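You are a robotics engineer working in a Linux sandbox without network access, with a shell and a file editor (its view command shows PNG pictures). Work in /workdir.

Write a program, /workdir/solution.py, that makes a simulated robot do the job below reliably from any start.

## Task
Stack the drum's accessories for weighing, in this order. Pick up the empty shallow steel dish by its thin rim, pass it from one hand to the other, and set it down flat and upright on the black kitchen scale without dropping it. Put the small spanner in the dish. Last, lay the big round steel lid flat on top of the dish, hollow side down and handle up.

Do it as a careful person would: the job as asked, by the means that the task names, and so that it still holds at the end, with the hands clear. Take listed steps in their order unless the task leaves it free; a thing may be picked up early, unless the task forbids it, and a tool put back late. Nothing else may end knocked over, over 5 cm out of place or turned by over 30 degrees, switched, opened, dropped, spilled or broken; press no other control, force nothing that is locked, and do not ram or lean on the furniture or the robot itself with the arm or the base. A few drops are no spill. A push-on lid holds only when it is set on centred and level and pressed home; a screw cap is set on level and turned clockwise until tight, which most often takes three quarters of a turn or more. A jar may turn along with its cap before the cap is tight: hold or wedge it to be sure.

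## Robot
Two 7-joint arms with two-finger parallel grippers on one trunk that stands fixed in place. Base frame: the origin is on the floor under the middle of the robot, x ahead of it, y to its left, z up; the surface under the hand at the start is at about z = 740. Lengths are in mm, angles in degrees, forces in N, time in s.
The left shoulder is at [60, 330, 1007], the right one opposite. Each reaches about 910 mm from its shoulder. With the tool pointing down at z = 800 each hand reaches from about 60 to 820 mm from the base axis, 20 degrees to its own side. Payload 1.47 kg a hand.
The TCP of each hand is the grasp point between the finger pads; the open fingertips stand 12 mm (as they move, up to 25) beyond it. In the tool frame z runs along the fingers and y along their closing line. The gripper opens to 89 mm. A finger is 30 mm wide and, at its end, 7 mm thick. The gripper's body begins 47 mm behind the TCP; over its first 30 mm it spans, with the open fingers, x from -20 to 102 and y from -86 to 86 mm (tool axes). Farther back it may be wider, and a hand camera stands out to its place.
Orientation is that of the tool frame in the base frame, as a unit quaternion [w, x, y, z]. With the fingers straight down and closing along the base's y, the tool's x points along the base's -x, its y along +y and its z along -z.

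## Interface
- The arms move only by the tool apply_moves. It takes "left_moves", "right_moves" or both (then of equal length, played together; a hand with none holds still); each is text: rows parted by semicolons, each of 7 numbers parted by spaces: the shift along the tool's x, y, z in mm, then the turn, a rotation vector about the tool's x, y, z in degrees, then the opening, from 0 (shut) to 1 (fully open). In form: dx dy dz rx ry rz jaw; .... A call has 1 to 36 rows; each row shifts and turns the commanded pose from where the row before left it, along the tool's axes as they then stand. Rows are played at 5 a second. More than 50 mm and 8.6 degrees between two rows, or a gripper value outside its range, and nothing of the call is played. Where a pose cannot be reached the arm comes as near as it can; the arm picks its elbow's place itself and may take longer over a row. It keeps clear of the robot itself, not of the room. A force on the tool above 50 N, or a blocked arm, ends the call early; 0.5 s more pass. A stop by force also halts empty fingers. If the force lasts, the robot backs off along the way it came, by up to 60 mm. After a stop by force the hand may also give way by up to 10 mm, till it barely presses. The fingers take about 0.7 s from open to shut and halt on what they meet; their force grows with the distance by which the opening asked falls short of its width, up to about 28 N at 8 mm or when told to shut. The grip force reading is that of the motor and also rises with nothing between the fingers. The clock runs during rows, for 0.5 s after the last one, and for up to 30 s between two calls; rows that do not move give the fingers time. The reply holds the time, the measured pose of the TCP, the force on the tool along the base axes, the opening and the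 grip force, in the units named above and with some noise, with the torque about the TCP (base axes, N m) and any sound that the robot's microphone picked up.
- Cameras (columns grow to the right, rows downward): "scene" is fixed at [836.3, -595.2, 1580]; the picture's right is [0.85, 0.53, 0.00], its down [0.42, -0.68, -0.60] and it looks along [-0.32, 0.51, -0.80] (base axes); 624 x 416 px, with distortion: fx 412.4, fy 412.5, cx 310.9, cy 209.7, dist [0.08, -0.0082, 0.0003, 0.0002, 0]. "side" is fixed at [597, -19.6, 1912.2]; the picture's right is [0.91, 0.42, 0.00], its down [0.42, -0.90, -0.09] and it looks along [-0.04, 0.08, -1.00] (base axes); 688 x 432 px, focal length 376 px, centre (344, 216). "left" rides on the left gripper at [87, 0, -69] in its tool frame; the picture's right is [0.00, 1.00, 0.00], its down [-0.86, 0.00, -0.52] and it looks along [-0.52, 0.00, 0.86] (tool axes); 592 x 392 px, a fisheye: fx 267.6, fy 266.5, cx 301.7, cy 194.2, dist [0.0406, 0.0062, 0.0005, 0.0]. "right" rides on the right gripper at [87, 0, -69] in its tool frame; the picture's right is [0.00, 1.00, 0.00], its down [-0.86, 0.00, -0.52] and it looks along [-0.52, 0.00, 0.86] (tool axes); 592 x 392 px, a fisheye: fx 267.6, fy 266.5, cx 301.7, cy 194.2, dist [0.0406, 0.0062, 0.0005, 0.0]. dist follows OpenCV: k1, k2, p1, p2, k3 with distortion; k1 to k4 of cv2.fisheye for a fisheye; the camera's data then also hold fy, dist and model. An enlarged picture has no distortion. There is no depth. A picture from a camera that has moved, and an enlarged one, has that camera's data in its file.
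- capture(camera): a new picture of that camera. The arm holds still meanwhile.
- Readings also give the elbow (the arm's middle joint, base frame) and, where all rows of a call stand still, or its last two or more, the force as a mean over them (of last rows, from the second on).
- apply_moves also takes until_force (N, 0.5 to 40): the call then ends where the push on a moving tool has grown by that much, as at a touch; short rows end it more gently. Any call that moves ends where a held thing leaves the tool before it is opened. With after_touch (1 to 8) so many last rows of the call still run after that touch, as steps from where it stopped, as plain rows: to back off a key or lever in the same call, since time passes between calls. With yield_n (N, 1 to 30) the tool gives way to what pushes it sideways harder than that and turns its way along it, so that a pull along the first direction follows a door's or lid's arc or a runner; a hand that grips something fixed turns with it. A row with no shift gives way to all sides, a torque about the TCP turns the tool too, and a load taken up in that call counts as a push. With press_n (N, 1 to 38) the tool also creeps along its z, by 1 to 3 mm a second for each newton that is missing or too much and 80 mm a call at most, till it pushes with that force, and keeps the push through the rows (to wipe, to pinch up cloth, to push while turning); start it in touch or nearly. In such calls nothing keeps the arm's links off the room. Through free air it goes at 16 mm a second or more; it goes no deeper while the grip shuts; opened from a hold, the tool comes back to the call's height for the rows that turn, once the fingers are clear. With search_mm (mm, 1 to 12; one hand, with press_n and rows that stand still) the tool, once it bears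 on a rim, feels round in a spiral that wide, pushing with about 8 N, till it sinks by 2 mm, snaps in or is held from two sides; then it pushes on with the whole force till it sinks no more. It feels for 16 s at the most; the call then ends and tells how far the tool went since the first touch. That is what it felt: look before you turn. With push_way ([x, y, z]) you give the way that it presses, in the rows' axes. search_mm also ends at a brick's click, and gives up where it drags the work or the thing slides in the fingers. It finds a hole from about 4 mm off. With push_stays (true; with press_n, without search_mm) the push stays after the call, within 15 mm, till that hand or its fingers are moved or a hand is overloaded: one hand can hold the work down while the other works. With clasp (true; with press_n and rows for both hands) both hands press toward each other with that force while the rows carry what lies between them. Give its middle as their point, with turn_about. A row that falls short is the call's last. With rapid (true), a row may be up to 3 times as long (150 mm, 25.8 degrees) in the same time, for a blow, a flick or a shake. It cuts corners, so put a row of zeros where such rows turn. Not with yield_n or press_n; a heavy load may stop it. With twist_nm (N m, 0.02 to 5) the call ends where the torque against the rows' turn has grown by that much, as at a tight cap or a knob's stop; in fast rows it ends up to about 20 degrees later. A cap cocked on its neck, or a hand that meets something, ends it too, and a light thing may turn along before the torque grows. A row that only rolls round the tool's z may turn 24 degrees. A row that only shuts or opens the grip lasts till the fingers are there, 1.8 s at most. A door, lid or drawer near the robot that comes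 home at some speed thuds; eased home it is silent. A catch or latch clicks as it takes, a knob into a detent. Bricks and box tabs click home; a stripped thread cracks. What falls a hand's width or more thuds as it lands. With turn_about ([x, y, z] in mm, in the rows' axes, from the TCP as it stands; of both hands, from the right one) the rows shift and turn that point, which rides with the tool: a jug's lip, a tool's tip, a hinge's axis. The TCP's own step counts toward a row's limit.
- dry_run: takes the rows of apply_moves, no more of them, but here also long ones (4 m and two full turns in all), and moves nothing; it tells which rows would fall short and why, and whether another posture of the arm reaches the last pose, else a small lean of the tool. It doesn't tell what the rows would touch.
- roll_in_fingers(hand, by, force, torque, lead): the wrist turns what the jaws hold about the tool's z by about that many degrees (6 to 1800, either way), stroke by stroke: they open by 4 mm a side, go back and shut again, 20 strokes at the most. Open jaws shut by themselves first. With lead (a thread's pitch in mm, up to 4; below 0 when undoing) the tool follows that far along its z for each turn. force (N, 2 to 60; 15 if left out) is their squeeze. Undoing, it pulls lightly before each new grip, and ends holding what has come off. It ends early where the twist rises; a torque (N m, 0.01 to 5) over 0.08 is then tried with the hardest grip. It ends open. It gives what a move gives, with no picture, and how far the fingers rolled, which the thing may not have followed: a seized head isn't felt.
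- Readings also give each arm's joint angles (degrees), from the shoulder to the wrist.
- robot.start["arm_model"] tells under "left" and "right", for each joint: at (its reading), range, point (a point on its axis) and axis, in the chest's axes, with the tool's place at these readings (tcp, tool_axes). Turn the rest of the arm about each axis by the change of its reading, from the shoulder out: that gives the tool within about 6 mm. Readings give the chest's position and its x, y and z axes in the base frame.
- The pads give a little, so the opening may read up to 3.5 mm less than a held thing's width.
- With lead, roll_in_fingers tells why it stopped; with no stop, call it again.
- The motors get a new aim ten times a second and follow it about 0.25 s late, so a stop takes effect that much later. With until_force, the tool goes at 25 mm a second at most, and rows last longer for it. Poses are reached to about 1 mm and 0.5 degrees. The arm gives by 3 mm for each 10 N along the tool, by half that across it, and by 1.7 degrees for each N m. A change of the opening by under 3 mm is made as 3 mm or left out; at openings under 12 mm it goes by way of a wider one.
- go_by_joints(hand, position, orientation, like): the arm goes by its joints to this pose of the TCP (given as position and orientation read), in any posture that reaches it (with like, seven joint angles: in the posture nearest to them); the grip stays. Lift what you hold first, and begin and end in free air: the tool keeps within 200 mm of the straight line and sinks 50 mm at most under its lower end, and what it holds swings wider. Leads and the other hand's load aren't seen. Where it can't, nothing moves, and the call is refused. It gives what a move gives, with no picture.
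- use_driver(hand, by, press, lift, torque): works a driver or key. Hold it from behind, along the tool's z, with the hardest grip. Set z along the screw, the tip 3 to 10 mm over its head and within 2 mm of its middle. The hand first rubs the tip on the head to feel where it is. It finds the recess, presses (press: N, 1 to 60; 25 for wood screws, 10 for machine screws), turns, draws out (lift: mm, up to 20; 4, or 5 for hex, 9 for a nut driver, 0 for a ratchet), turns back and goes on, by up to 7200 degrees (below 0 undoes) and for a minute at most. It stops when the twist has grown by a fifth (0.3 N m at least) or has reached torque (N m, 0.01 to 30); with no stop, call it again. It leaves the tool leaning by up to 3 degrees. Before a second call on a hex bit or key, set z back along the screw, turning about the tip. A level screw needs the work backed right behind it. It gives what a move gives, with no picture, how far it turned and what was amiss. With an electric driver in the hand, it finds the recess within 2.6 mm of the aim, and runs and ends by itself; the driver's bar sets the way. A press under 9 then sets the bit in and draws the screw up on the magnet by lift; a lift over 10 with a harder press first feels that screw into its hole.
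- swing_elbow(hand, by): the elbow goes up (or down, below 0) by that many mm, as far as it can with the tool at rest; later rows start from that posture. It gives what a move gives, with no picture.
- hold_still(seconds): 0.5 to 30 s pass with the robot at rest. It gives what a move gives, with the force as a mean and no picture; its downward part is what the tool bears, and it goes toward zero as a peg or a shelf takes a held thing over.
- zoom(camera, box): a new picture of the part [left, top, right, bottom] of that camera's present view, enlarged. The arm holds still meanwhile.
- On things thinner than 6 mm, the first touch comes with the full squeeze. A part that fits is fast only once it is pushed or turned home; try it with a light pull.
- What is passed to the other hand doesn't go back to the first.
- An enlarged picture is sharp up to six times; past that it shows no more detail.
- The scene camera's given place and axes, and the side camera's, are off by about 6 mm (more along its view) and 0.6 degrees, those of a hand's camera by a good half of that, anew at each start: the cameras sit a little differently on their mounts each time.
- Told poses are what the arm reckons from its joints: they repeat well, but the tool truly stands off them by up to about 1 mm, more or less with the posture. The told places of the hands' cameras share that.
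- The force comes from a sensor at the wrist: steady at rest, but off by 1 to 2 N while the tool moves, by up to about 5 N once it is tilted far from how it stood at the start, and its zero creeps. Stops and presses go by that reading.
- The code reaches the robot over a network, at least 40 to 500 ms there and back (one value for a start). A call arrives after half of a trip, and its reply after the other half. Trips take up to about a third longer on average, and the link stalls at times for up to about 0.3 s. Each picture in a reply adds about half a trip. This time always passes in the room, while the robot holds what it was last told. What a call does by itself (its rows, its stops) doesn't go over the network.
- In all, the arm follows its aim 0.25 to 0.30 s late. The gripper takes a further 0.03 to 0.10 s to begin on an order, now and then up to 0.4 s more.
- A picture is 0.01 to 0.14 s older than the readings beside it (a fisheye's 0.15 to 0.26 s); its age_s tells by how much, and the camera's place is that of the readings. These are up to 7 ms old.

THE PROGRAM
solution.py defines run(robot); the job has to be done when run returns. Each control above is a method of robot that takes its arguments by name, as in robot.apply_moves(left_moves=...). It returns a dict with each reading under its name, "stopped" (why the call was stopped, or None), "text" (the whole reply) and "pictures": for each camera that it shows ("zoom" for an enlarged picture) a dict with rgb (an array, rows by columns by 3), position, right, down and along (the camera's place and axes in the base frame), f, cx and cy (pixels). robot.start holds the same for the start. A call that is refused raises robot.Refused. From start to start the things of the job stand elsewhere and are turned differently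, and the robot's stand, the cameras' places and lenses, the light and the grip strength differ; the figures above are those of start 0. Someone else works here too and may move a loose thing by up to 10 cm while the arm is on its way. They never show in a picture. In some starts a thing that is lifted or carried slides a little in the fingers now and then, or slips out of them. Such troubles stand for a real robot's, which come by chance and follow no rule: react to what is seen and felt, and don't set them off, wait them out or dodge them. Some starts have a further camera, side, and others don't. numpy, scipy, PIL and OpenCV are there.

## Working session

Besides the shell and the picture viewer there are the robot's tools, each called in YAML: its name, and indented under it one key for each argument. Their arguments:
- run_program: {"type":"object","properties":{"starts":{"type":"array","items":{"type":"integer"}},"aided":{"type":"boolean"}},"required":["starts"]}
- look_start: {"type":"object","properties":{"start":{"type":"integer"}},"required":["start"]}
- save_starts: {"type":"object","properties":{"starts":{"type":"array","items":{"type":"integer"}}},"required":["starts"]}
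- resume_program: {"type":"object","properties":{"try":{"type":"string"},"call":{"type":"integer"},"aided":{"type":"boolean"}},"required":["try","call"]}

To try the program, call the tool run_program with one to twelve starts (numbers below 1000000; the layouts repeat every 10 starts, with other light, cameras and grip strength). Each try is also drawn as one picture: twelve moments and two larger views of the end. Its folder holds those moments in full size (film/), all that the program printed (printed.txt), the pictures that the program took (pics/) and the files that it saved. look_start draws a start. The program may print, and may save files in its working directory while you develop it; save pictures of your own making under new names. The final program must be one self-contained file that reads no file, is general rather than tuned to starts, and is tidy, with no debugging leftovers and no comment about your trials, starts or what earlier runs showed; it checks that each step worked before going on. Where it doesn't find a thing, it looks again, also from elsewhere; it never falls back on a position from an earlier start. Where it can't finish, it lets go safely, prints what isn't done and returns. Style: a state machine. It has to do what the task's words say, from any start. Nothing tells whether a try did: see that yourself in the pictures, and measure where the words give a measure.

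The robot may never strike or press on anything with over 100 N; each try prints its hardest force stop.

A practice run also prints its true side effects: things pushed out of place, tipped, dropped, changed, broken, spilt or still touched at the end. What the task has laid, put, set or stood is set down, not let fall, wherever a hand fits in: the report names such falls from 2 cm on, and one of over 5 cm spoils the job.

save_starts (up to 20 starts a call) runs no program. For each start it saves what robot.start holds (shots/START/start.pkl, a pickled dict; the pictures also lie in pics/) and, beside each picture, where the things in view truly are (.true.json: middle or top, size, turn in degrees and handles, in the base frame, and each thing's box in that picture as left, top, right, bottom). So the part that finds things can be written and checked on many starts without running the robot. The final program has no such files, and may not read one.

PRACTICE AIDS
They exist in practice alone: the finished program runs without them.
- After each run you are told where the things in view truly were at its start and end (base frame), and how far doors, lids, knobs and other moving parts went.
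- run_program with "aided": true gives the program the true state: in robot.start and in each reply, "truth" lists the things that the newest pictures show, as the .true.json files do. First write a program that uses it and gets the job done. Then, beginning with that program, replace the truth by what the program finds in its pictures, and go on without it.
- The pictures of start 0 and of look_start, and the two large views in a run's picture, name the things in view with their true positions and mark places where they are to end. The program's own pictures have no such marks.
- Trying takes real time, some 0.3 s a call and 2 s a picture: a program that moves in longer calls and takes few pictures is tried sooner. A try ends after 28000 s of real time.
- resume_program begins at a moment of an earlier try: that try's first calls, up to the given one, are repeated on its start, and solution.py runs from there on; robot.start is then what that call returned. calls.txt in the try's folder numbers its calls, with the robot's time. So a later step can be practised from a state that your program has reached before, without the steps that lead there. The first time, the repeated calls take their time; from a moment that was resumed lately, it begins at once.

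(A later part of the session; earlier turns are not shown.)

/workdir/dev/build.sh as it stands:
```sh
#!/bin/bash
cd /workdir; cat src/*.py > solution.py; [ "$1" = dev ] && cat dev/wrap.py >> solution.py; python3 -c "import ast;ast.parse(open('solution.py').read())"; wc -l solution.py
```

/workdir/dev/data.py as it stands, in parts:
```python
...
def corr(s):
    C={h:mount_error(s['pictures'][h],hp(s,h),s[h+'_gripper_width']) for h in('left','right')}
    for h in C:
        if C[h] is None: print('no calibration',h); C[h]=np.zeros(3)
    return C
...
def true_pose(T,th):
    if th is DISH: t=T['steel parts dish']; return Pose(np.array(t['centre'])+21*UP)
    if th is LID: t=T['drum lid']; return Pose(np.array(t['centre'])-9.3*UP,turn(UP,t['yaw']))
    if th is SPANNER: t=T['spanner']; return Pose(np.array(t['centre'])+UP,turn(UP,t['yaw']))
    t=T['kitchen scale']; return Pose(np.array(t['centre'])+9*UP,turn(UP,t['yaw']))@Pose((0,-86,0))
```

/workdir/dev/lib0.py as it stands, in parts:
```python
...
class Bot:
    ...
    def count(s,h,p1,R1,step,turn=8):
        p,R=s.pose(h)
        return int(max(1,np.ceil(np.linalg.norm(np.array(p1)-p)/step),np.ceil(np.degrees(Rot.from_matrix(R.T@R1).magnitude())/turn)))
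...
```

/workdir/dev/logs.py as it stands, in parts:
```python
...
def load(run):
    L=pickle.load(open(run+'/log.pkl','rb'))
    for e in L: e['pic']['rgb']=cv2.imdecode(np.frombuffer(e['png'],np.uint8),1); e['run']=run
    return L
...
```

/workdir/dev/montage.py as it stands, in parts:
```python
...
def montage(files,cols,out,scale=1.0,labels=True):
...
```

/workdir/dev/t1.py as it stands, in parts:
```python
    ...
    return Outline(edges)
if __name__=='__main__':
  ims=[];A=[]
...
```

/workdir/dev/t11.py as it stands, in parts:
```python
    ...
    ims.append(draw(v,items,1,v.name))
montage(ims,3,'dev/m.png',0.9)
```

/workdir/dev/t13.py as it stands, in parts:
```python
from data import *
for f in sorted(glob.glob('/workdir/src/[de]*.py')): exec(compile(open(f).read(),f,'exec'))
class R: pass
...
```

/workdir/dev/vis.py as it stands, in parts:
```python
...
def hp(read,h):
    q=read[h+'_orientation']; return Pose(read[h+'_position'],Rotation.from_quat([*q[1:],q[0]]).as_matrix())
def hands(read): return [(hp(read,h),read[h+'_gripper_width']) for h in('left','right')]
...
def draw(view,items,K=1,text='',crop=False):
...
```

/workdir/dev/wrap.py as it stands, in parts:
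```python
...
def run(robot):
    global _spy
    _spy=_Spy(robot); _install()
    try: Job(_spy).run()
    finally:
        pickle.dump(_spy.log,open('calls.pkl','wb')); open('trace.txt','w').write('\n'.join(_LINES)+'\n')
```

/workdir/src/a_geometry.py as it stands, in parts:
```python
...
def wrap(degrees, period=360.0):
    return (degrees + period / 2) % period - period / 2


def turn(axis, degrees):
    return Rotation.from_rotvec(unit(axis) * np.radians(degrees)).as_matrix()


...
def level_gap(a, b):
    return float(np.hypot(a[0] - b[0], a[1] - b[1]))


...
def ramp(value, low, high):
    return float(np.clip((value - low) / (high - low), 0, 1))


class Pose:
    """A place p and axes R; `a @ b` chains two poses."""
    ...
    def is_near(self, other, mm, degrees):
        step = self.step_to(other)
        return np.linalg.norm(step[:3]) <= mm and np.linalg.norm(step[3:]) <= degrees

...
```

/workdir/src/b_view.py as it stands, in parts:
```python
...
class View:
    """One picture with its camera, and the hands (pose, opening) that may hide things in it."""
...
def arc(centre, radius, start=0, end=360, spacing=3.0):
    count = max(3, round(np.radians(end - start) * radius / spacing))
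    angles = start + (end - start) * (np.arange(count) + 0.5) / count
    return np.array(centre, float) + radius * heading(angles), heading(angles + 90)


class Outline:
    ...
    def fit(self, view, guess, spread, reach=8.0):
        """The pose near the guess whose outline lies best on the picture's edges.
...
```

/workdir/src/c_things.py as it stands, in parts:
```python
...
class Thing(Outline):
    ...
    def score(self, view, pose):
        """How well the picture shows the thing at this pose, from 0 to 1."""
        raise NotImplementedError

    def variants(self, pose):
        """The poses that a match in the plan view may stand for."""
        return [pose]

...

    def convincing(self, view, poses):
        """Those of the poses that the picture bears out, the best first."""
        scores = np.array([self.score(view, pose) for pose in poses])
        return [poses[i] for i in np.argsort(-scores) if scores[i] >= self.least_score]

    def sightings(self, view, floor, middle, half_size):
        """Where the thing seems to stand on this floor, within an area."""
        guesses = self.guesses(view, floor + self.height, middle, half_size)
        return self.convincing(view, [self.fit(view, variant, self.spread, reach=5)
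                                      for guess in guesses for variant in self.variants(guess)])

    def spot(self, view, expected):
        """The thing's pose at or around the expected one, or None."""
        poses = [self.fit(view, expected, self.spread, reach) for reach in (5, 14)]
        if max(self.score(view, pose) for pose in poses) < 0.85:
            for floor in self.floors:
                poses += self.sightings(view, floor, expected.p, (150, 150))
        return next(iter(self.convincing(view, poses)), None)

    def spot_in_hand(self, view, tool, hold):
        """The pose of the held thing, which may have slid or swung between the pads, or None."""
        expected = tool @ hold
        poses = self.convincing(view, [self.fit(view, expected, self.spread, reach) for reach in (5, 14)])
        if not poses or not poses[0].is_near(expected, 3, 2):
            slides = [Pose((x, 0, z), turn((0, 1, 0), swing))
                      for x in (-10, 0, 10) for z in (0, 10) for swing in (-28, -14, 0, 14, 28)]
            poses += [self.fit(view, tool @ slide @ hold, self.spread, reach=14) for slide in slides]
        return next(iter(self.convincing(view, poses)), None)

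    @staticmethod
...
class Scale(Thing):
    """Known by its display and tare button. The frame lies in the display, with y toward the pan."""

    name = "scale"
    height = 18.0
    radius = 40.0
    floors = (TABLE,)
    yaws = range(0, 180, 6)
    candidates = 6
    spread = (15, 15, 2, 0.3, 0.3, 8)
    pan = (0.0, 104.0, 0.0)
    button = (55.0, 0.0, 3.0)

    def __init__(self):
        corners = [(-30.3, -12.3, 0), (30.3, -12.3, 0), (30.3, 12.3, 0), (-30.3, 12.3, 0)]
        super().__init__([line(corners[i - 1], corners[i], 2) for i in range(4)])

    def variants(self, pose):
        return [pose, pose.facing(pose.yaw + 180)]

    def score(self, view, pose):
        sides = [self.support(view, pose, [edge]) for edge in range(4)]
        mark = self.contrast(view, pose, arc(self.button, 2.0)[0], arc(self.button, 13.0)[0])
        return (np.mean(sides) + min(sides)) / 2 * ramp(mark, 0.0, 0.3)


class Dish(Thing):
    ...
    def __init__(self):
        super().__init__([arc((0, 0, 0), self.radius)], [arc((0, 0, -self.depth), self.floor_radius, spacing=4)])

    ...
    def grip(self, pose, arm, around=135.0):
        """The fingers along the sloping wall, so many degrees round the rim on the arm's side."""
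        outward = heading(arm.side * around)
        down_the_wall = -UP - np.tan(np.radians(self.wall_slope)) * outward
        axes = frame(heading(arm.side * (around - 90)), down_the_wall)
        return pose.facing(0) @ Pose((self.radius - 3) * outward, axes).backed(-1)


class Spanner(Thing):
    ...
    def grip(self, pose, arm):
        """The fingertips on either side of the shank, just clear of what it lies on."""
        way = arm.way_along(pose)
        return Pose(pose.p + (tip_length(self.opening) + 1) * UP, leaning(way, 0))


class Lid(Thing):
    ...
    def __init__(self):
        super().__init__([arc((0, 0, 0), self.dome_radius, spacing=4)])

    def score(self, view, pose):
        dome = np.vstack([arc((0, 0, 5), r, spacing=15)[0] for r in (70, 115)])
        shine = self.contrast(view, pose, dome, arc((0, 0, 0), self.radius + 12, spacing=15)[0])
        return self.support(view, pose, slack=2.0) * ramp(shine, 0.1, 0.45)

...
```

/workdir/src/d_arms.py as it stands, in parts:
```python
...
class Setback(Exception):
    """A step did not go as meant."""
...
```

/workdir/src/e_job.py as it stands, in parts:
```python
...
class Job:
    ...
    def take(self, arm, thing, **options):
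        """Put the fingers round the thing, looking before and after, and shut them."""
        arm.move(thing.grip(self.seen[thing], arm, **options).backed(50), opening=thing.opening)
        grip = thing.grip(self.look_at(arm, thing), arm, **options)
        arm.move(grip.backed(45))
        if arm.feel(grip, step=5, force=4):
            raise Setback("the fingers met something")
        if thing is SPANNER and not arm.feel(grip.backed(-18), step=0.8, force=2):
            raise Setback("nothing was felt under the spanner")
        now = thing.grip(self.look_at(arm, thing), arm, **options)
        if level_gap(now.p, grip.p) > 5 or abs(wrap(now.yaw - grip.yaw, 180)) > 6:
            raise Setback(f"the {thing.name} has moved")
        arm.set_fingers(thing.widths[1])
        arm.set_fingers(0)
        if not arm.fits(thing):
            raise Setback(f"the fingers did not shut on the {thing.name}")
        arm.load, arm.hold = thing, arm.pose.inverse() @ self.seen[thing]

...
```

View /workdir/runs/008_start0/film.png

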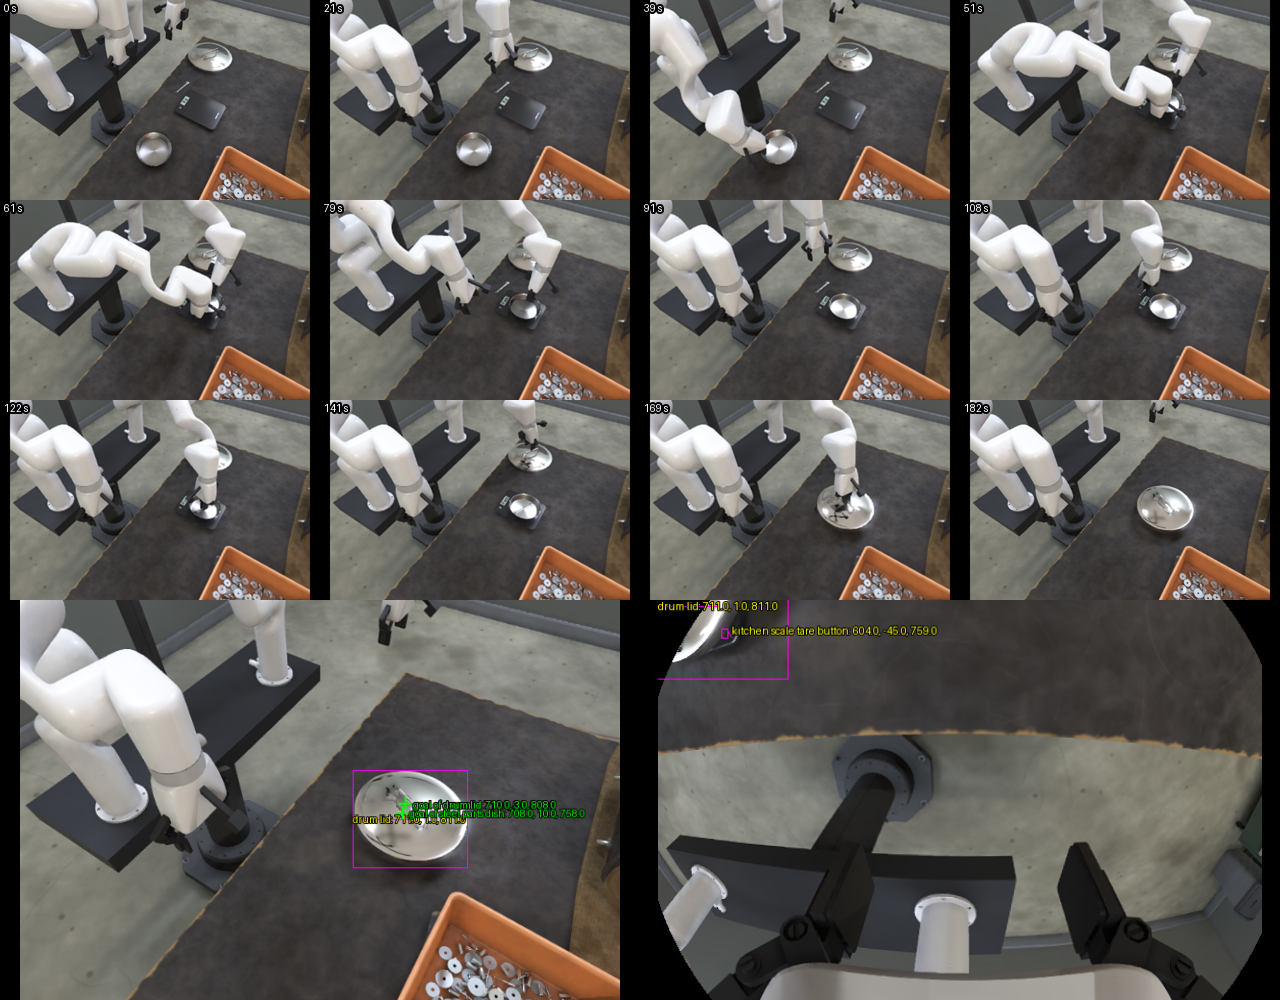

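```bash
cd /workdir && cat > dev/rp.py <<'EOF'
from data import *
for f in sorted(glob.glob('/workdir/src/[de]*.py')): exec(compile(open(f).read(),f,'exec'))
def calls(run):
    L=pickle.load(open(glob.glob(f'runs/{run}')[0]+'/calls.pkl','rb'))
    return L
def dec(p): return dict(p,rgb=cv2.imdecode(np.frombuffer(p['png'],np.uint8),1))
def run_views(run,which=None):
    L=calls(run); s=dict(L[0][2]); s['pictures']={c:dec(p) for c,p in s['pictures'].items()}; C=corr(s); read=s; T={}
    for i,(name,kw,r) in enumerate(L):
        if isinstance(r,str): continue
        for t in r.get('truth',[]): T[t['name']]=t
        if 'clock' in r: read=r
        if name=='capture' and (which is None or i in which):
            cam=kw['camera']; v=View(dec(r['pictures'][cam]),hands(read),hp(read,cam).R@C[cam] if cam in C else np.zeros(3))
            v.T=dict(T); v.name=run.replace('_start','/')+f' #{i} '+cam; v.cam=cam; v.i=i; v.read=read; v.tool=hp(read,cam) if cam in C else None; yield v
if __name__=='__main__':
    ims=[]
    for a in sys.argv[3:]:
        run,idx,*th=a.split(':')
        for v in run_views(run.replace('/','_start'),None if idx=='all' else [int(k) for k in idx.split(',')]):
            items=[(eval(t),true_pose(v.T,eval(t)),(0,255,0)) for t in th]
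            ims.append(draw(v,items,1,v.name+''.join(' %.2f'%t.score(v,t.fit(v,p,t.spread,4)) for t,p,_ in items)))
    montage(ims,int(sys.argv[1]),'dev/m.png',float(sys.argv[2]))
EOF
python3 dev/rp.py 3 1 008/7:88,90,93,97:LID 008/0:81,85:LID; grep "spot\|held\|SETB\|in_dish" runs/008_start3/trace.txt | cut -c1-150;  grep "spot\|held\|SETB\|in_dish" runs/008_start7/trace.txt | head -26| cut -c1-150
```

```text
[4 21s]    spot scale score 0.96 at [504.5 -40.2 760.2] yaw -90 tilt 0.0 change 2.6 ERR [ 0.5 -0.2  2.2] -0.1 truetilt 0
[6 25s]    spot dish score 0.88 at [ 441.  -352.6  783.4] yaw 0 tilt 2.4 change 7.9 ERR [-0.   0.4  1.4] 0.0 truetilt 0
[8 29s]    spot dish score 0.95 at [ 440.5 -353.8  781.3] yaw -0 tilt 0.3 change 2.5 ERR [-0.5 -0.8 -0.7] 0.0 truetilt 0
[11 34s]    spot dish score 0.87 at [ 440.3 -353.   780.7] yaw -0 tilt 0.3 change 1.0 ERR [-0.7 -0.  -1.3] 0.0 truetilt 0
[15 40s]    held dish score 0.87 at [ 438.9 -354.2  814.4] yaw -0 tilt 0.7 change 1.0 hold [ -0.2 -66.6  23.6] ERR [-1.1 -0.2 -1.6] 0.0 truetilt 1
[18 48s]    held dish score 0.81 at [609.3 -40.7 841. ] yaw 45 tilt 0.3 change 0.4 hold [ -0.2 -66.5  23.9] ERR [ 0.3 -0.7 -1. ] 0.0 truetilt 0
[21 54s]    spot dish score 0.88 at [609.4 -39.6 842.6] yaw 45 tilt 0.9 change 1.9 ERR [0.4 0.4 0.6] 0.0 truetilt 0
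[24 60s]    spot dish score 0.81 at [609.2 -39.9 841.9] yaw 45 tilt 1.0 change 0.7 ERR [ 0.2  0.1 -0.1] 0.0 truetilt 0
[32 74s]    spot scale score 0.91 at [504.1 -44.4 760.9] yaw -90 tilt 0.0 change 4.3 ERR [ 0.1 -4.4  2.9] 0.4 truetilt 0
[34 77s]    held dish score 0.89 at [608.1 -43.6 831.2] yaw 44 tilt 0.3 change 0.5 hold [-0.1 67.  25.2] ERR [-0.9  0.4  0.2] 0.0 truetilt 1
[44 98s]    spot dish score 0.89 at [609.7 -44.1 801.5] yaw 44 tilt 2.4 change 2.6 ERR [-0.3 -0.1  1.5] 0.0 truetilt 0
[46 102s]    spot spanner score 0.94 at [378.6 -16.9 745.8] yaw 16 tilt 0.1 change 2.3 ERR [ 0.6 -0.9  1.8] -0.7 truetilt 1
[48 105s]    spot spanner score 0.94 at [378.7 -16.4 744.4] yaw 17 tilt 0.1 change 1.5 ERR [ 0.7 -0.4  0.4] -0.5 truetilt 1
[52 113s]    spot spanner score 0.83 at [378.3 -16.6 743.2] yaw 17 tilt 0.2 change 1.3 ERR [ 0.3 -0.6 -0.8] -0.2 truetilt 1
[56 122s]    held spanner score 0.80 at [378.9 -16.7 776.4] yaw 18 tilt 0.8 change 1.5 hold [-0.2  0.5 21.1] ERR [ 0.9 -0.7  0.4] 0.6 truetilt 1
[60 133s]    spot dish score 0.88 at [609.8 -44.4 799.5] yaw 44 tilt 0.1 change 2.0 ERR [-0.2 -0.4 -0.5] 0.0 truetilt 0
[62 135s]    held spanner score 0.78 at [610.3 -45.8 812.4] yaw 118 tilt 11.7 change 2.9 hold [-2.2  0.5 23.3] ERR [ 1.3 -0.8 -1.6] 0.0 truetilt 13
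[71 155s]    spot dish score 0.88 at [609.  -43.8 801.9] yaw 44 tilt 2.7 change 2.6 ERR [-1.   0.2  1.9] 0.0 truetilt 0
[73 157s]    in_dish 0.88
[76 162s]    spot lid score 0.89 at [455.8 389.7 763.9] yaw 99 tilt 0.8 change 2.5 ERR [-0.2 -2.3  1.2] -0.9 truetilt 0
[78 168s]    spot lid score 0.93 at [454.5 392.6 762.8] yaw 99 tilt 0.1 change 3.4 ERR [-1.5  0.6  0.1] -1.3 truetilt 0
[81 179s]    spot lid score 0.90 at [456.9 391.3 762.3] yaw 100 tilt 0.4 change 2.8 ERR [ 0.9 -0.7 -0.4] -0.1 truetilt 0
[85 185s]    held lid score 0.84 at [455.  391.5 794. ] yaw 100 tilt 0.4 change 1.7 hold [-13.1   0.5  43. ] ERR [ 1.  -0.5 -0.7] 0.9 truetilt 0
[89 194s]    spot dish score 0.89 at [609.5 -45.1 802. ] yaw 44 tilt 1.6 change 1.3 ERR [-0.5 -1.1  2. ] 0.0 truetilt 0
[92 203s]    held lid score 0.92 at [611.2 -44.3 839.7] yaw -33 tilt 0.3 change 0.2 hold [-13.    0.7  43. ] ERR [-0.8 -0.3 -1. ] 1.1 truetilt 0
[102 224s]    spot lid score 0.97 at [610.8 -43.8 803.7] yaw 144 tilt 1.7 change 3.7 ERR [0.8 1.2 2. ] -2.0 truetilt 0
[4 21s]    spot scale score 0.96 at [552.9 -40.6 760. ] yaw -90 tilt 0.1 change 1.4 ERR [-1.1 -0.6  2. ] 0.4 truetilt 0
[6 25s]    spot dish score 0.89 at [ 482.4 -378.   783.3] yaw 0 tilt 2.2 change 9.2 ERR [-1.6  1.   1.3] 0.0 truetilt 0
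[8 29s]    spot dish score 0.82 at [ 463.8 -315.1  783.6] yaw 0 tilt 0.3 change 65.5 ERR [-2.2 -3.1  1.6] 0.0 truetilt 0
[11 35s]    spot dish score 0.89 at [ 467.2 -309.   779.8] yaw -0 tilt 0.9 change 8.0 ERR [ 1.2  3.  -2.2] 0.0 truetilt 0
[11 35s] SETBACK the dish has moved
[18 47s]    spot dish score 0.87 at [ 464.6 -311.7  783.2] yaw 0 tilt 1.8 change 5.1 ERR [-1.4  0.3  1.2] 0.0 truetilt 0
[20 51s]    spot dish score 0.91 at [ 465.  -311.8  781.9] yaw 0 tilt 0.3 change 1.3 ERR [-1.   0.2 -0.1] 0.0 truetilt 0
[23 56s]    spot dish score 0.88 at [ 465.9 -310.2  780.3] yaw 0 tilt 0.9 change 2.5 ERR [-0.1  1.8 -1.7] 0.0 truetilt 0
[27 63s]    held dish score 0.85 at [ 463.3 -310.7  815.7] yaw 1 tilt 0.3 change 1.9 hold [ -1.2 -67.   24.5] ERR [-1.7  0.3 -0.3] 0.0 truetilt 0
[30 70s]    held dish score 0.86 at [658.  -40.  838.6] yaw 45 tilt 0.3 change 0.5 hold [ -1.6 -66.9  24.8] ERR [-1.   0.  -0.4] 0.0 truetilt 1
[33 77s]    spot dish score 0.87 at [659.3 -38.  839.3] yaw 45 tilt 0.6 change 2.5 ERR [0.3 2.  0.3] 0.0 truetilt 1
[36 83s]    spot dish score 0.81 at [658.8 -38.5 838.7] yaw 45 tilt 0.6 change 0.9 ERR [-0.2  1.5 -0.3] 0.0 truetilt 1
[44 97s]    spot scale score 0.91 at [550.7 -43.5 760.2] yaw -89 tilt 0.1 change 3.7 ERR [-3.3 -3.5  2.2] 0.8 truetilt 0
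[46 100s]    held dish score 0.89 at [655.1 -41.1 831.2] yaw 45 tilt 0.1 change 0.8 hold [-0.6 66.4 23.6] ERR [0.1 1.9 0.2] 0.0 truetilt 0
[56 122s]    spot dish score 0.88 at [653.2 -44.7 801.1] yaw 45 tilt 2.0 change 3.2 ERR [-1.8  0.3  1.1] 0.0 truetilt 0
[58 126s]    spot spanner score 0.95 at [ 561.4 -217.8  745.7] yaw -92 tilt 0.2 change 1.5 ERR [-1.6  0.2  1.7] -0.4 truetilt 1
[60 130s]    spot spanner score 0.96 at [ 562.5 -219.1  743.7] yaw -92 tilt 0.2 change 2.6 ERR [-0.5 -1.1 -0.3] -0.3 truetilt 1
[64 139s]    spot spanner score 0.95 at [ 562.5 -219.3  742.1] yaw -92 tilt 0.3 change 1.6 ERR [-0.5 -1.3 -1.9] -0.3 truetilt 1
[68 145s]    held spanner score 0.85 at [ 561.8 -219.8  773.1] yaw -92 tilt 1.0 change 1.6 hold [-0.7 -0.5 24.7] ERR [-1.2 -1.8 -2.9] -0.1 truetilt 1
[72 153s]    spot dish score 0.89 at [655.4 -45.2 799.8] yaw 45 tilt 0.4 change 2.6 ERR [ 0.4 -0.2 -0.2] 0.0 truetilt 0
[74 156s]    held spanner score 0.85 at [656.1 -44.9 813.4] yaw -64 tilt 12.3 change 1.6 hold [-0.2  0.  26.1] ERR [ 1.1 -0.9 -4.6] -0.7 truetilt 12
[83 176s]    spot dish score 0.88 at [653.2 -44.9 801.1] yaw 45 tilt 2.2 change 2.6 ERR [-1.8  0.1  1.1] 0.0 truetilt 0
[85 179s]    in_dish 0.89
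[88 184s]    spot lid score 0.88 at [515.2 407.6 764.5] yaw 73 tilt 0.8 change 7.1 ERR [-0.8  0.6  1.8] -0.2 truetilt 0
[90 189s]    spot lid score 0.89 at [515.1 407.5 763. ] yaw 72 tilt 0.2 change 1.5 ERR [-0.9  0.5  0.3] -0.8 truetilt 0
[93 195s]    spot lid score 0.63 at [515.8 407.8 762.8] yaw 73 tilt 0.4 change 0.7 ERR [-0.2  0.8  0.1] -0.4 truetilt 0
```

View /workdir/dev/m.png

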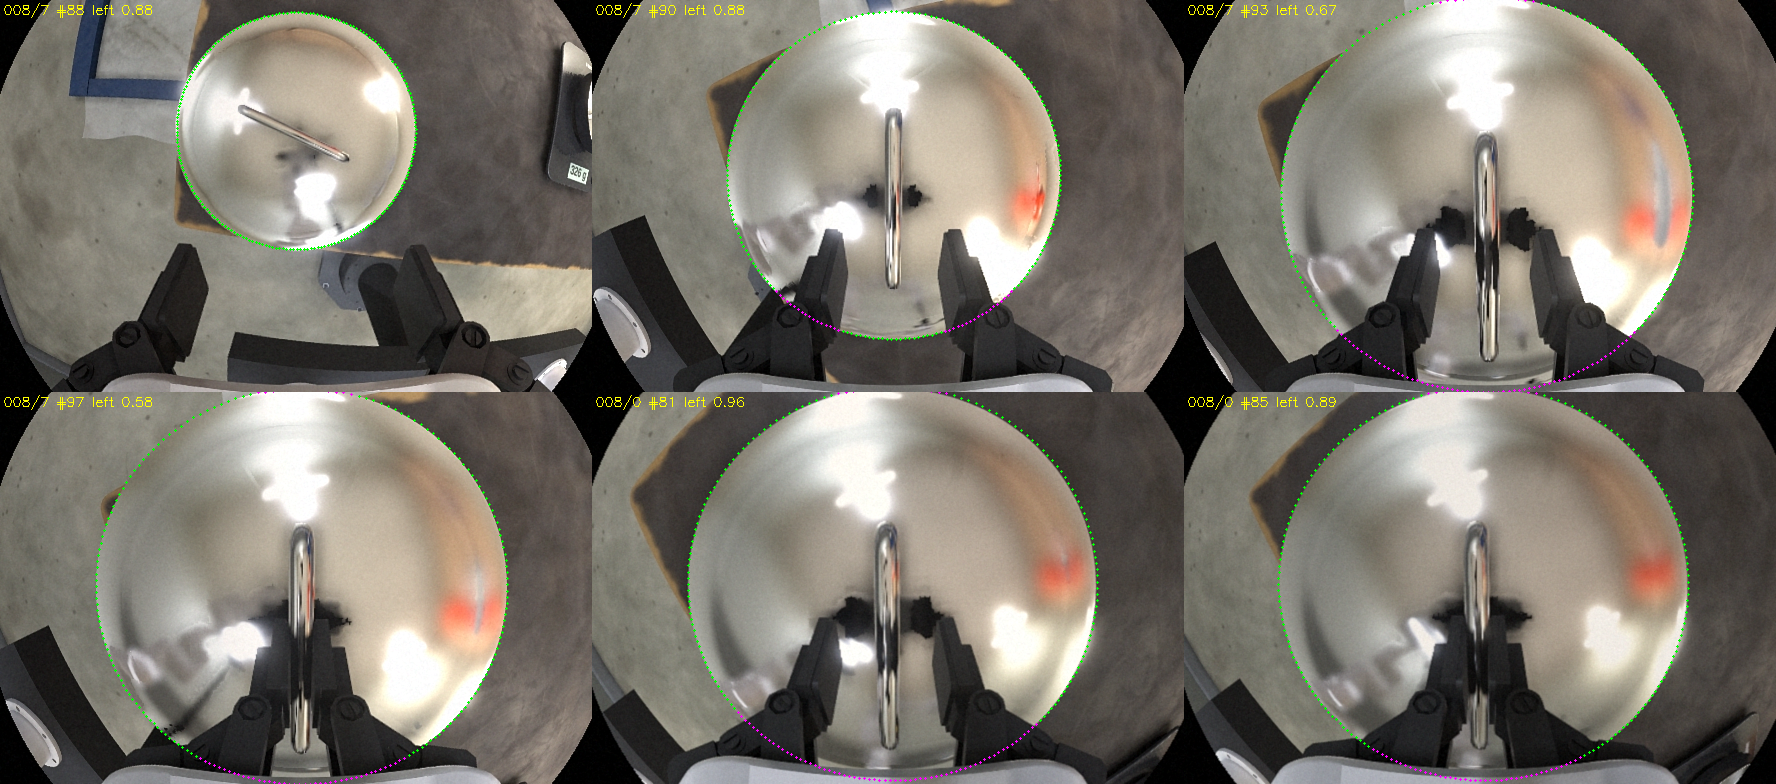

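```bash
cd /workdir && python3 - <<'EOF'
def sub(f,*pairs):
    s=open(f).read()
    for a,b in zip(pairs[::2],pairs[1::2]):
        assert s.count(a)==1,(a,s.count(a)); s=s.replace(a,b)
    open(f,'w').write(s)
open('dev/sub.py','w').write('''def sub(f,*pairs):
    f='/workdir/'+f; s=open(f).read()
    for a,b in zip(pairs[::2],pairs[1::2]):
        assert s.count(a)==1,(a,s.count(a)); s=s.replace(a,b)
    open(f,'w').write(s)
''')
sub('src/c_things.py',
'''    def convincing(self, view, poses):
        """Those of the poses that the picture bears out, the best first."""
        scores = np.array([self.score(view, pose) for pose in poses])
        return [poses[i] for i in np.argsort(-scores) if scores[i] >= self.least_score]

''','''    def best_of(self, view, poses, expected):
        """The pose that the picture bears out best, or None; the expected one needs less proof."""
        best = max(poses, key=lambda pose: self.score(view, pose))
        needed = 0.45 if best.is_near(expected, 8, 3) else self.least_score
        return best if self.score(view, best) >= needed else None

''',
'''        guesses = self.guesses(view, floor + self.height, middle, half_size)
        return self.convincing(view, [self.fit(view, variant, self.spread, reach=5)
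                                      for guess in guesses for variant in self.variants(guess)])
''','''        poses = [self.fit(view, variant, self.spread, reach=5)
                 for guess in self.guesses(view, floor + self.height, middle, half_size)
                 for variant in self.variants(guess)]
        return [pose for pose in poses if self.score(view, pose) >= self.least_score]
''',
'''(150, 150))
        return next(iter(self.convincing(view, poses)), None)''','''(150, 150))
        return self.best_of(view, poses, expected)''',
'''        expected = tool @ hold
        poses = self.convincing(view, [self.fit(view, expected, self.spread, reach) for reach in (5, 14)])
        if not poses or not poses[0].is_near(expected, 3, 2):
            slides = [Pose((x, 0, z), turn((0, 1, 0), swing))
                      for x in (-10, 0, 10) for z in (0, 10) for swing in (-28, -14, 0, 14, 28)]
            poses += [self.fit(view, tool @ slide @ hold, self.spread, reach=14) for slide in slides]
        return next(iter(self.convincing(view, poses)), None)
''','''        slides = [Pose((x, 0, z), turn((0, 1, 0), swing))
                  for x in (-10, 0, 10) for z in (0, 10) for swing in (-28, -14, 0, 14, 28)]
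        poses = [self.fit(view, tool @ slide @ hold, self.spread, reach=14) for slide in slides]
        return self.best_of(view, [self.fit(view, tool @ hold, self.spread, reach=5), *poses], tool @ hold)
''',
'''        super().__init__([arc((0, 0, 0), self.dome_radius, spacing=4)])''',
'''        super().__init__([arc((0, 0, 0), self.dome_radius, spacing=4)], clear_edge=0.02)''',
"ramp(shine, 0.1, 0.45)","ramp(shine, -0.1, 0.2)",
"spread = (15, 15, 2, 0.3, 0.3, 8)","spread = (15, 15, 0.1, 0.1, 0.1, 8)")
sub('src/e_job.py',
'''        if level_gap(now.p, grip.p) > 5 or abs(wrap(now.yaw - grip.yaw, 180)) > 6:
            raise Setback(f"the {thing.name} has moved")
''','''        if level_gap(now.p, grip.p) > 9 or abs(wrap(now.yaw - grip.yaw, 180)) > 6:
            raise Setback(f"the {thing.name} has moved")
''')
EOF
dev/build.sh dev
```

```text
1072 solution.py
```

run_program:
  starts: [10,11,12,13,14,15,16,17,18,19]
  aided: true

```text
start 10: the program ran to its end; ended at 188 s after 102 calls; force stops 0; side effects: none; picture: runs/009_start10/film.png
truly, at the start (base frame, mm): steel parts dish middle [619.0, -304.0, 761.0], turned -60.0 degrees; kitchen scale pan top [708.0, 10.0, 758.0], turned -90.0 degrees; spanner middle [542.0, 94.0, 743.0], turned 80.0 degrees; drum lid middle [569.0, 398.0, 772.0], turned -120.0 degrees; kitchen scale tare button middle [604.0, -45.0, 759.0], slid to -0.0 (shut 0.0, open 2.0); kitchen scale middle [690.0, 10.0, 749.0], turned -90.0 degrees
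truly, at the end (base frame, mm): steel parts dish middle [707.0, 8.0, 779.0], turned -14.0 degrees; kitchen scale pan top [708.0, 10.0, 758.0], turned -90.0 degrees; spanner middle [706.0, 8.0, 775.0], turned 64.0 degrees; drum lid middle [704.0, 8.0, 811.0], turned 153.0 degrees
truly, parts that move: kitchen scale tare button slides from 0 (shut) to 2 (open) mm: -0 at the start, -0 to -0 on the way, -0 at the end
The dish is on the scale, with the spanner in it and the lid on top.

start 11: the program ran to its end; ended at 237 s after 113 calls; force stops 0; side effects: none; picture: runs/009_start11/film.png
truly, at the start (base frame, mm): steel parts dish middle [608.0, -322.0, 761.0], turned -142.0 degrees; kitchen scale pan top [708.0, -40.0, 758.0], turned -90.0 degrees; spanner middle [442.0, -168.0, 743.0], turned 94.0 degrees; drum lid middle [600.0, 330.0, 772.0], turned -143.0 degrees; kitchen scale tare button middle [604.0, -95.0, 759.0], slid to -0.0 (shut 0.0, open 2.0); kitchen scale middle [690.0, -40.0, 749.0], turned -90.0 degrees
truly, at the end (base frame, mm): steel parts dish middle [712.0, -39.0, 779.0], turned -92.0 degrees; kitchen scale pan top [708.0, -40.0, 758.0], turned -90.0 degrees; spanner middle [711.0, -39.0, 775.0], turned 114.0 degrees; drum lid middle [711.0, -41.0, 811.0], turned 151.0 degrees; kitchen scale tare button middle [604.0, -95.0, 759.0], slid to -0.0 (shut 0.0, open 2.0)
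truly, parts that move: kitchen scale tare button slides from 0 (shut) to 2 (open) mm: -0 at the start, -0 to -0 on the way, -0 at the end
Could not put the spanner in the dish: the spanner did not come to rest at the right height.
The dish is on the scale, with the spanner in it and the lid on top.

start 12: the program ran to its end; ended at 216 s after 105 calls; force stops 0; side effects: none; picture: runs/009_start12/film.png
truly, at the start (base frame, mm): steel parts dish middle [573.0, -311.0, 761.0], turned -158.0 degrees; kitchen scale pan top [708.0, -40.0, 758.0], turned -90.0 degrees; spanner middle [470.0, 90.0, 743.0], turned 44.0 degrees; drum lid middle [585.0, 400.0, 772.0], turned -134.0 degrees; kitchen scale tare button middle [604.0, -95.0, 759.0], slid to -0.0 (shut 0.0, open 2.0); kitchen scale middle [690.0, -40.0, 749.0], turned -90.0 degrees
truly, at the end (base frame, mm): steel parts dish middle [707.0, -38.0, 779.0], turned -110.0 degrees; kitchen scale pan top [708.0, -40.0, 758.0], turned -90.0 degrees; spanner middle [708.0, -39.0, 775.0], turned -119.0 degrees; drum lid middle [705.0, -38.0, 811.0], turned 150.0 degrees; kitchen scale tare button middle [604.0, -95.0, 759.0], slid to -0.0 (shut 0.0, open 2.0)
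truly, parts that move: kitchen scale tare button slides from 0 (shut) to 2 (open) mm: -0 at the start, -0 to -0 on the way, -0 at the end
The dish is on the scale, with the spanner in it and the lid on top.

start 13: the program ran to its end; ended at 197 s after 103 calls; force stops 0; side effects: none; picture: runs/009_start13/film.png
truly, at the start (base frame, mm): steel parts dish middle [441.0, -353.0, 761.0], turned 110.0 degrees; kitchen scale pan top [608.0, -40.0, 758.0], turned -90.0 degrees; spanner middle [378.0, -16.0, 743.0], turned 17.0 degrees; drum lid middle [456.0, 392.0, 772.0], turned 100.0 degrees; kitchen scale middle [590.0, -40.0, 749.0], turned -90.0 degrees; kitchen scale tare button middle [504.0, -95.0, 759.0], slid to -0.0 (shut 0.0, open 2.0)
truly, at the end (base frame, mm): steel parts dish middle [607.0, -42.0, 779.0], turned 154.0 degrees; kitchen scale pan top [608.0, -40.0, 758.0], turned -90.0 degrees; spanner middle [608.0, -42.0, 775.0], turned 118.0 degrees; drum lid middle [606.0, -44.0, 811.0], turned 146.0 degrees; kitchen scale tare button middle [504.0, -95.0, 759.0], slid to -0.0 (shut 0.0, open 2.0); washer middle [811.0, -373.0, 760.0], turned -90.0 degrees; kitchen scale middle [590.0, -40.0, 749.0], turned -90.0 degrees; wide washer middle [822.0, -345.0, 766.0], turned -88.0 degrees; polishing cloth middle [693.0, -632.0, 741.0], its own corners [[604.0, -560.0, 742.0], [621.0, -717.0, 741.0], [778.0, -702.0, 741.0], [761.0, -546.0, 741.0]], 100% lying open; sleeve nut middle [825.0, -336.0, 763.0], turned -145.0 degrees; washer middle [830.0, -313.0, 768.0], turned -90.0 degrees
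truly, parts that move: kitchen scale tare button slides from 0 (shut) to 2 (open) mm: -0 at the start, -0 to -0 on the way, -0 at the end
The dish is on the scale, with the spanner in it and the lid on top.

start 14: the program ran to its end; ended at 194 s after 104 calls; force stops 0; side effects: none; picture: runs/009_start14/film.png
truly, at the start (base frame, mm): steel parts dish middle [592.0, -196.0, 761.0], turned 15.0 degrees; kitchen scale pan top [658.0, 10.0, 758.0], turned -90.0 degrees; spanner middle [440.0, -17.0, 743.0], turned 171.0 degrees; drum lid middle [562.0, 394.0, 772.0], turned -40.0 degrees; kitchen scale tare button middle [554.0, -45.0, 759.0], slid to -0.0 (shut 0.0, open 2.0); kitchen scale middle [640.0, 10.0, 749.0], turned -90.0 degrees
truly, at the end (base frame, mm): steel parts dish middle [659.0, 10.0, 779.0], turned 60.0 degrees; kitchen scale pan top [658.0, 10.0, 758.0], turned -90.0 degrees; spanner middle [658.0, 10.0, 775.0], turned -59.0 degrees; drum lid middle [659.0, 9.0, 811.0], turned -28.0 degrees; kitchen scale tare button middle [554.0, -45.0, 759.0], slid to -0.0 (shut 0.0, open 2.0); polishing cloth middle [743.0, -582.0, 741.0], its own corners [[654.0, -510.0, 742.0], [671.0, -667.0, 741.0], [828.0, -652.0, 741.0], [811.0, -496.0, 741.0]], 100% lying open
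truly, parts that move: kitchen scale tare button slides from 0 (shut) to 2 (open) mm: -0 at the start, -0 to -0 on the way, -0 at the end
The dish is on the scale, with the spanner in it and the lid on top.

start 15: the program ran to its end; ended at 211 s after 105 calls; force stops 0; side effects: none; picture: runs/009_start15/film.png
truly, at the start (base frame, mm): steel parts dish middle [594.0, -357.0, 761.0], turned 126.0 degrees; kitchen scale pan top [658.0, 10.0, 758.0], turned -90.0 degrees; spanner middle [403.0, -248.0, 743.0], turned -71.0 degrees; drum lid middle [602.0, 342.0, 772.0], turned 163.0 degrees; kitchen scale tare button middle [554.0, -45.0, 759.0], slid to -0.0 (shut 0.0, open 2.0); kitchen scale middle [640.0, 10.0, 749.0], turned -90.0 degrees
truly, at the end (base frame, mm): steel parts dish middle [657.0, 5.0, 779.0], turned 172.0 degrees; kitchen scale pan top [658.0, 10.0, 758.0], turned -90.0 degrees; spanner middle [657.0, 5.0, 775.0], turned 120.0 degrees; drum lid middle [657.0, 2.0, 811.0], turned 151.0 degrees; polishing cloth middle [743.0, -582.0, 741.0], its own corners [[654.0, -510.0, 742.0], [671.0, -667.0, 741.0], [828.0, -652.0, 741.0], [811.0, -496.0, 741.0]], 100% lying open
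truly, parts that move: kitchen scale tare button slides from 0 (shut) to 2 (open) mm: -0 at the start, -0 to -0 on the way, -0 at the end
The dish is on the scale, with the spanner in it and the lid on top.

start 16: the program ran to its end; ended at 220 s after 105 calls; force stops 0; side effects: none; picture: runs/009_start16/film.png
truly, at the start (base frame, mm): steel parts dish middle [522.0, -368.0, 761.0], turned -134.0 degrees; kitchen scale pan top [658.0, -40.0, 758.0], turned -90.0 degrees; spanner middle [407.0, 46.0, 743.0], turned 77.0 degrees; drum lid middle [527.0, 400.0, 772.0], turned 91.0 degrees; kitchen scale tare button middle [554.0, -95.0, 759.0], slid to -0.0 (shut 0.0, open 2.0); kitchen scale middle [640.0, -40.0, 749.0], turned -90.0 degrees
truly, at the end (base frame, mm): steel parts dish middle [661.0, -43.0, 779.0], turned -87.0 degrees; kitchen scale pan top [658.0, -40.0, 758.0], turned -90.0 degrees; spanner middle [659.0, -43.0, 775.0], turned 58.0 degrees; drum lid middle [661.0, -44.0, 811.0], turned -32.0 degrees
truly, parts that move: kitchen scale tare button slides from 0 (shut) to 2 (open) mm: -0 at the start, -0 to -0 on the way, -0 at the end
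The dish is on the scale, with the spanner in it and the lid on top.

start 17: the program ran to its end; ended at 203 s after 103 calls; force stops 0; side effects: none; picture: runs/009_start17/film.png
truly, at the start (base frame, mm): steel parts dish middle [484.0, -379.0, 761.0], turned 170.0 degrees; kitchen scale pan top [658.0, -40.0, 758.0], turned -90.0 degrees; spanner middle [563.0, -218.0, 743.0], turned -92.0 degrees; drum lid middle [516.0, 407.0, 772.0], turned -107.0 degrees; kitchen scale tare button middle [554.0, -95.0, 759.0], slid to -0.0 (shut 0.0, open 2.0); kitchen scale middle [640.0, -40.0, 749.0], turned -90.0 degrees
truly, at the end (base frame, mm): steel parts dish middle [659.0, -44.0, 779.0], turned -144.0 degrees; kitchen scale pan top [658.0, -40.0, 758.0], turned -90.0 degrees; spanner middle [658.0, -43.0, 775.0], turned -64.0 degrees; drum lid middle [659.0, -46.0, 811.0], turned 148.0 degrees; kitchen scale tare button middle [554.0, -95.0, 759.0], slid to -0.0 (shut 0.0, open 2.0)
truly, parts that move: kitchen scale tare button slides from 0 (shut) to 2 (open) mm: -0 at the start, -0 to -0 on the way, -0 at the end
The dish is on the scale, with the spanner in it and the lid on top.

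start 18: the program ran to its end; ended at 245 s after 103 calls; force stops 0; side effects: none; picture: runs/009_start18/film.png
truly, at the start (base frame, mm): steel parts dish middle [600.0, -391.0, 761.0], turned -68.0 degrees; kitchen scale pan top [658.0, -40.0, 758.0], turned -90.0 degrees; spanner middle [508.0, -229.0, 743.0], turned 134.0 degrees; drum lid middle [501.0, 393.0, 772.0], turned -86.0 degrees; kitchen scale tare button middle [554.0, -95.0, 759.0], slid to -0.0 (shut 0.0, open 2.0); kitchen scale middle [640.0, -40.0, 749.0], turned -90.0 degrees
truly, at the end (base frame, mm): steel parts dish middle [658.0, -42.0, 779.0], turned -23.0 degrees; kitchen scale pan top [658.0, -40.0, 758.0], turned -90.0 degrees; spanner middle [658.0, -41.0, 775.0], turned -63.0 degrees; drum lid middle [657.0, -44.0, 811.0], turned 148.0 degrees
truly, parts that move: kitchen scale tare button slides from 0 (shut) to 2 (open) mm: -0 at the start, -0 to -0 on the way, -0 at the end
The dish is on the scale, with the spanner in it and the lid on top.

start 19: the program ran to its end; ended at 220 s after 113 calls; force stops 0; side effects: none; picture: runs/009_start19/film.png
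truly, at the start (base frame, mm): steel parts dish middle [574.0, -223.0, 761.0], turned -115.0 degrees; kitchen scale pan top [608.0, 10.0, 758.0], turned -90.0 degrees; spanner middle [429.0, 94.0, 743.0], turned -59.0 degrees; drum lid middle [544.0, 452.0, 772.0], turned 179.0 degrees; kitchen scale tare button middle [504.0, -45.0, 759.0], slid to -0.0 (shut 0.0, open 2.0); kitchen scale middle [590.0, 10.0, 749.0], turned -90.0 degrees; washer middle [808.0, -247.0, 760.0], turned -90.0 degrees; washer middle [811.0, -323.0, 760.0], turned -90.0 degrees; wide washer middle [822.0, -295.0, 766.0], turned -88.0 degrees; washer middle [830.0, -263.0, 768.0], turned -90.0 degrees; washer middle [804.0, -383.0, 760.0], turned -90.0 degrees
truly, at the end (base frame, mm): steel parts dish middle [606.0, 7.0, 779.0], turned -75.0 degrees; kitchen scale pan top [608.0, 10.0, 758.0], turned -90.0 degrees; spanner middle [607.0, 6.0, 775.0], turned -120.0 degrees; drum lid middle [606.0, 7.0, 811.0], turned 149.0 degrees; kitchen scale tare button middle [504.0, -45.0, 759.0], slid to -0.0 (shut 0.0, open 2.0); polishing cloth middle [693.0, -582.0, 741.0], its own corners [[604.0, -510.0, 742.0], [621.0, -667.0, 741.0], [778.0, -652.0, 741.0], [761.0, -496.0, 741.0]], 100% lying open; washer middle [804.0, -383.0, 760.0], turned -90.0 degrees; washer middle [811.0, -323.0, 760.0], turned -90.0 degrees; sleeve nut middle [822.0, -353.0, 764.0], turned -23.0 degrees; wide washer middle [822.0, -295.0, 766.0], turned -88.0 degrees; washer middle [808.0, -247.0, 760.0], turned -90.0 degrees
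truly, parts that move: kitchen scale tare button slides from 0 (shut) to 2 (open) mm: -0 at the start, -0 to -0 on the way, -0 at the end
Could not pick up the dish: the fingers met something.
The dish is on the scale, with the spanner in it and the lid on top.
```

```bash
cd /workdir && grep -B16 -A12 SETB runs/009_start11/trace.txt | grep -v park | cut -c1-150; echo; grep -B5 -A8 SETB runs/009_start19/trace.txt | cut -c1-150
```

```text
[51 118s]    feel right True [ 443.3 -166.6  765.1] off 13.0/0.3 w 23.5 F [0.2, 0.0, 0.1] q [ 24  13  -1 140   1  27 -72]
[52 118s]    spot spanner score 0.89 at [ 442.2 -167.7  743.6] yaw 94 tilt 0.0 change 0.7 ERR [ 0.2  0.3 -0.4] -0.1 truetilt 1
[53 120s]    set_fingers right  [ 443.3 -166.6  765.1] off 0.0/0.0 w 13.5 F [0.0, 0.0, 0.1] q [ 24  13  -1 140   1  27 -72]
[54 121s]    set_fingers right  [ 443.2 -166.6  765.1] off 0.0/0.0 w 8.8 F [0.1, 0.1, 0.5] q [ 24  13  -1 140   1  27 -72]
[55 124s]    move right  [ 443.3 -166.9  797.2] off 0.3/0.0 w 8.8 F [-0.1, -0.2, -0.5] q [ 24   8  -1 140   1  33 -71]
[56 124s]    held spanner score 0.66 at [ 443.7 -167.2  776.5] yaw 94 tilt 0.5 change 1.8 hold [-0.4  0.5 20.7] ERR [0.7 0.8 0.5] 0.2 truetilt 1
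[56 124s] -> PUT_SPANNER
[57 127s]    move right  [ 575.5 -106.7  797.6] off 1.1/0.4 w 8.8 F [-0.2, -0.1, -0.1] q [ 23  29   0 107   0  43 -70]
[58 129s]    move right  [ 575.  -105.2  842.1] off 0.8/0.4 w 8.8 F [-0.2, 0.0, -0.6] q [ 23  25   0 105   0  50 -70]
[59 132s]    move right  [704.7 -46.2 840.9] off 1.2/0.3 w 8.8 F [-0.2, -0.6, -0.3] q [ 20  45   5  76  -4  47 -88]
[60 132s]    spot dish score 0.88 at [711.  -43.2 799.2] yaw 31 tilt 0.4 change 2.3 ERR [-0.  -0.2 -0.8] 0.0 truetilt 0
[61 134s]    move right  [707.4 -44.6 834.9] off 1.2/0.2 w 8.8 F [-0.2, -0.2, -0.5] q [ 20  46   5  75  -4  46 -88]
[62 134s]    held spanner score 0.71 at [715.6 -53.3 812.2] yaw 117 tilt 12.9 change 11.4 hold [-11.5  -0.9  22.9] ERR [ 3.6 -9.3 -1.8] 2.5 truetilt 1
[63 136s]    move right  [701.6 -33.2 835.8] off 0.6/0.2 w 8.8 F [-0.3, -0.2, -0.2] q [ 24  46   2  75  -8  47 -83]
[64 139s]    feel right True [701.6 -33.7 808.6] off 4.8/0.0 w 9.2 F [0.5, -0.9, 0.0] q [ 26  48   0  76  -7  44 -84]
[65 142s]    move right  [701.3 -33.2 835.5] off 0.4/0.2 w 9.2 F [-0.3, -0.3, -0.6] q [ 25  46   1  75  -7  47 -84]
[65 142s] SETBACK the spanner did not come to rest at the right height
[66 144s]    set_fingers left  [ 449.9  369.5 1000.1] off 0.0/0.0 w 30.8 F [-0.2, -0.5, 0.0] q [ -2 -16  -4 128  -1  68  -5]
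[67 146s]    move right  [ 614.  -146.9  836.5] off 0.5/0.3 w 9.2 F [-0.2, -0.4, -0.4] q [ 18  29   2 100  -6  51 -92]
[68 148s]    move right  [ 614.3 -147.1  840.8] off 0.8/0.4 w 9.2 F [0.0, 0.1, -0.6] q [ 18  29   2  98  -6  52 -92]
[69 151s]    move right  [702.2 -32.6 841.5] off 0.5/0.4 w 8.8 F [0.0, -0.4, -0.3] q [ 24  46   2  74  -8  48 -83]
[70 151s]    spot dish score 0.89 at [712.  -38.9 799.1] yaw 31 tilt 0.4 change 4.4 ERR [ 0.   0.1 -0.9] 0.0 truetilt 0
[71 153s]    move right  [702.7 -28.7 836.1] off 0.5/0.4 w 8.8 F [0.0, -0.5, -0.2] q [ 24  47   2  73  -8  48 -84]
[72 153s]    held spanner score 0.69 at [708.7 -29.4 814.7] yaw 115 tilt 12.6 change 10.0 hold [-1.7  0.7 22.2] ERR [ 0.7  0.6 -0.3] 1.0 truetilt 13
[73 155s]    move right  [706.4 -39.6 836.1] off 0.5/0.3 w 8.8 F [0.0, -0.5, -0.7] q [ 21  47   5  74  -5  47 -87]
[74 158s]    feel right False [706.6 -40.1 804. ] off 0.5/0.1 w 8.8 F [0.3, -0.5, -0.2] q [ 21  49   5  75  -5  44 -87]
[75 161s]    feel right True [707.  -39.7 798.5] off 12.4/0.0 w 9.2 F [0.1, -0.4, 0.1] q [ 21  50   5  75  -5  43 -87]
[76 162s]    set_fingers right  [707.  -39.7 799. ] off 0.0/0.0 w 16.0 F [0.4, -0.2, 1.1] q [ 21  50   5  75  -5  43 -87]

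[7 27s]    spot dish score 0.89 at [ 572.2 -223.9  782.4] yaw -0 tilt 1.4 change 14.0 ERR [-1.8 -0.9  0.4] 0.0 truetilt 0
[8 31s]    move right  [ 509.7 -285.9  827.1] off 1.2/0.2 w 36.0 F [-0.1, 0.2, 0.0] q [  3   4   2 144  38  20  15]
[9 31s]    spot dish score 0.95 at [ 517.3 -246.3  781.7] yaw 0 tilt 0.2 change 59.3 ERR [25.3 10.7 -0.3] 0.0 truetilt 0
[10 33s]    move right  [ 455.9 -307.2  823.9] off 0.9/0.3 w 36.0 F [0.0, 0.1, -0.1] q [  1  -4   0 153  40  22  10]
[11 35s]    feel right True [ 458.9 -303.9  812.8] off 33.8/0.2 w 36.0 F [-0.3, 0.5, 1.1] q [  2  -2   1 152  43  20   8]
[11 35s] SETBACK the fingers met something
[12 37s]    set_fingers left  [450.7 370.1 999.7] off 0.0/0.0 w 88.8 F [0.2, 0.1, -0.1] q [ -2 -16  -3 128  -1  68  -5]
[12 37s]    park left  [450.7 370.1 999.7] off 0.0/0.0 w 88.8 F [0.2, 0.1, -0.1] q [ -2 -16  -3 128  -1  68  -5]
[13 38s]    set_fingers right  [ 459.2 -304.2  812.8] off 0.0/0.0 w 36.0 F [0.1, -0.1, 0.1] q [  2  -2   1 152  43  20   8]
[14 40s]    move right  [ 445.8 -318.1  863.9] off 0.9/0.0 w 36.0 F [-0.2, 0.2, -0.2] q [ -2 -13   0 154  31  29  17]
[15 42s]    move right  [ 446.6 -318.2  920.2] off 0.8/0.0 w 36.0 F [-0.3, 0.3, -0.2] q [ -5 -21   1 150  24  40  23]
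[16 44s]    park right  [ 449.7 -369.9  999.9] off 0.0/0.0 w 36.0 F [0.0, 0.3, 0.1] q [ -5 -16  -1 128   0  68  -6]
[16 44s]    park left  [449.8 369.8 999.7] off 0.0/0.0 w 88.8 F [0.0, 0.2, -0.1] q [ -2 -16  -3 128  -1  68  -5]
[17 46s]    move right  [ 456.9 -256.7  967.1] off 1.2/0.2 w 88.5 F [0.1, 0.0, 0.3] q [  6 -25   5 147   3  40  -2]
```

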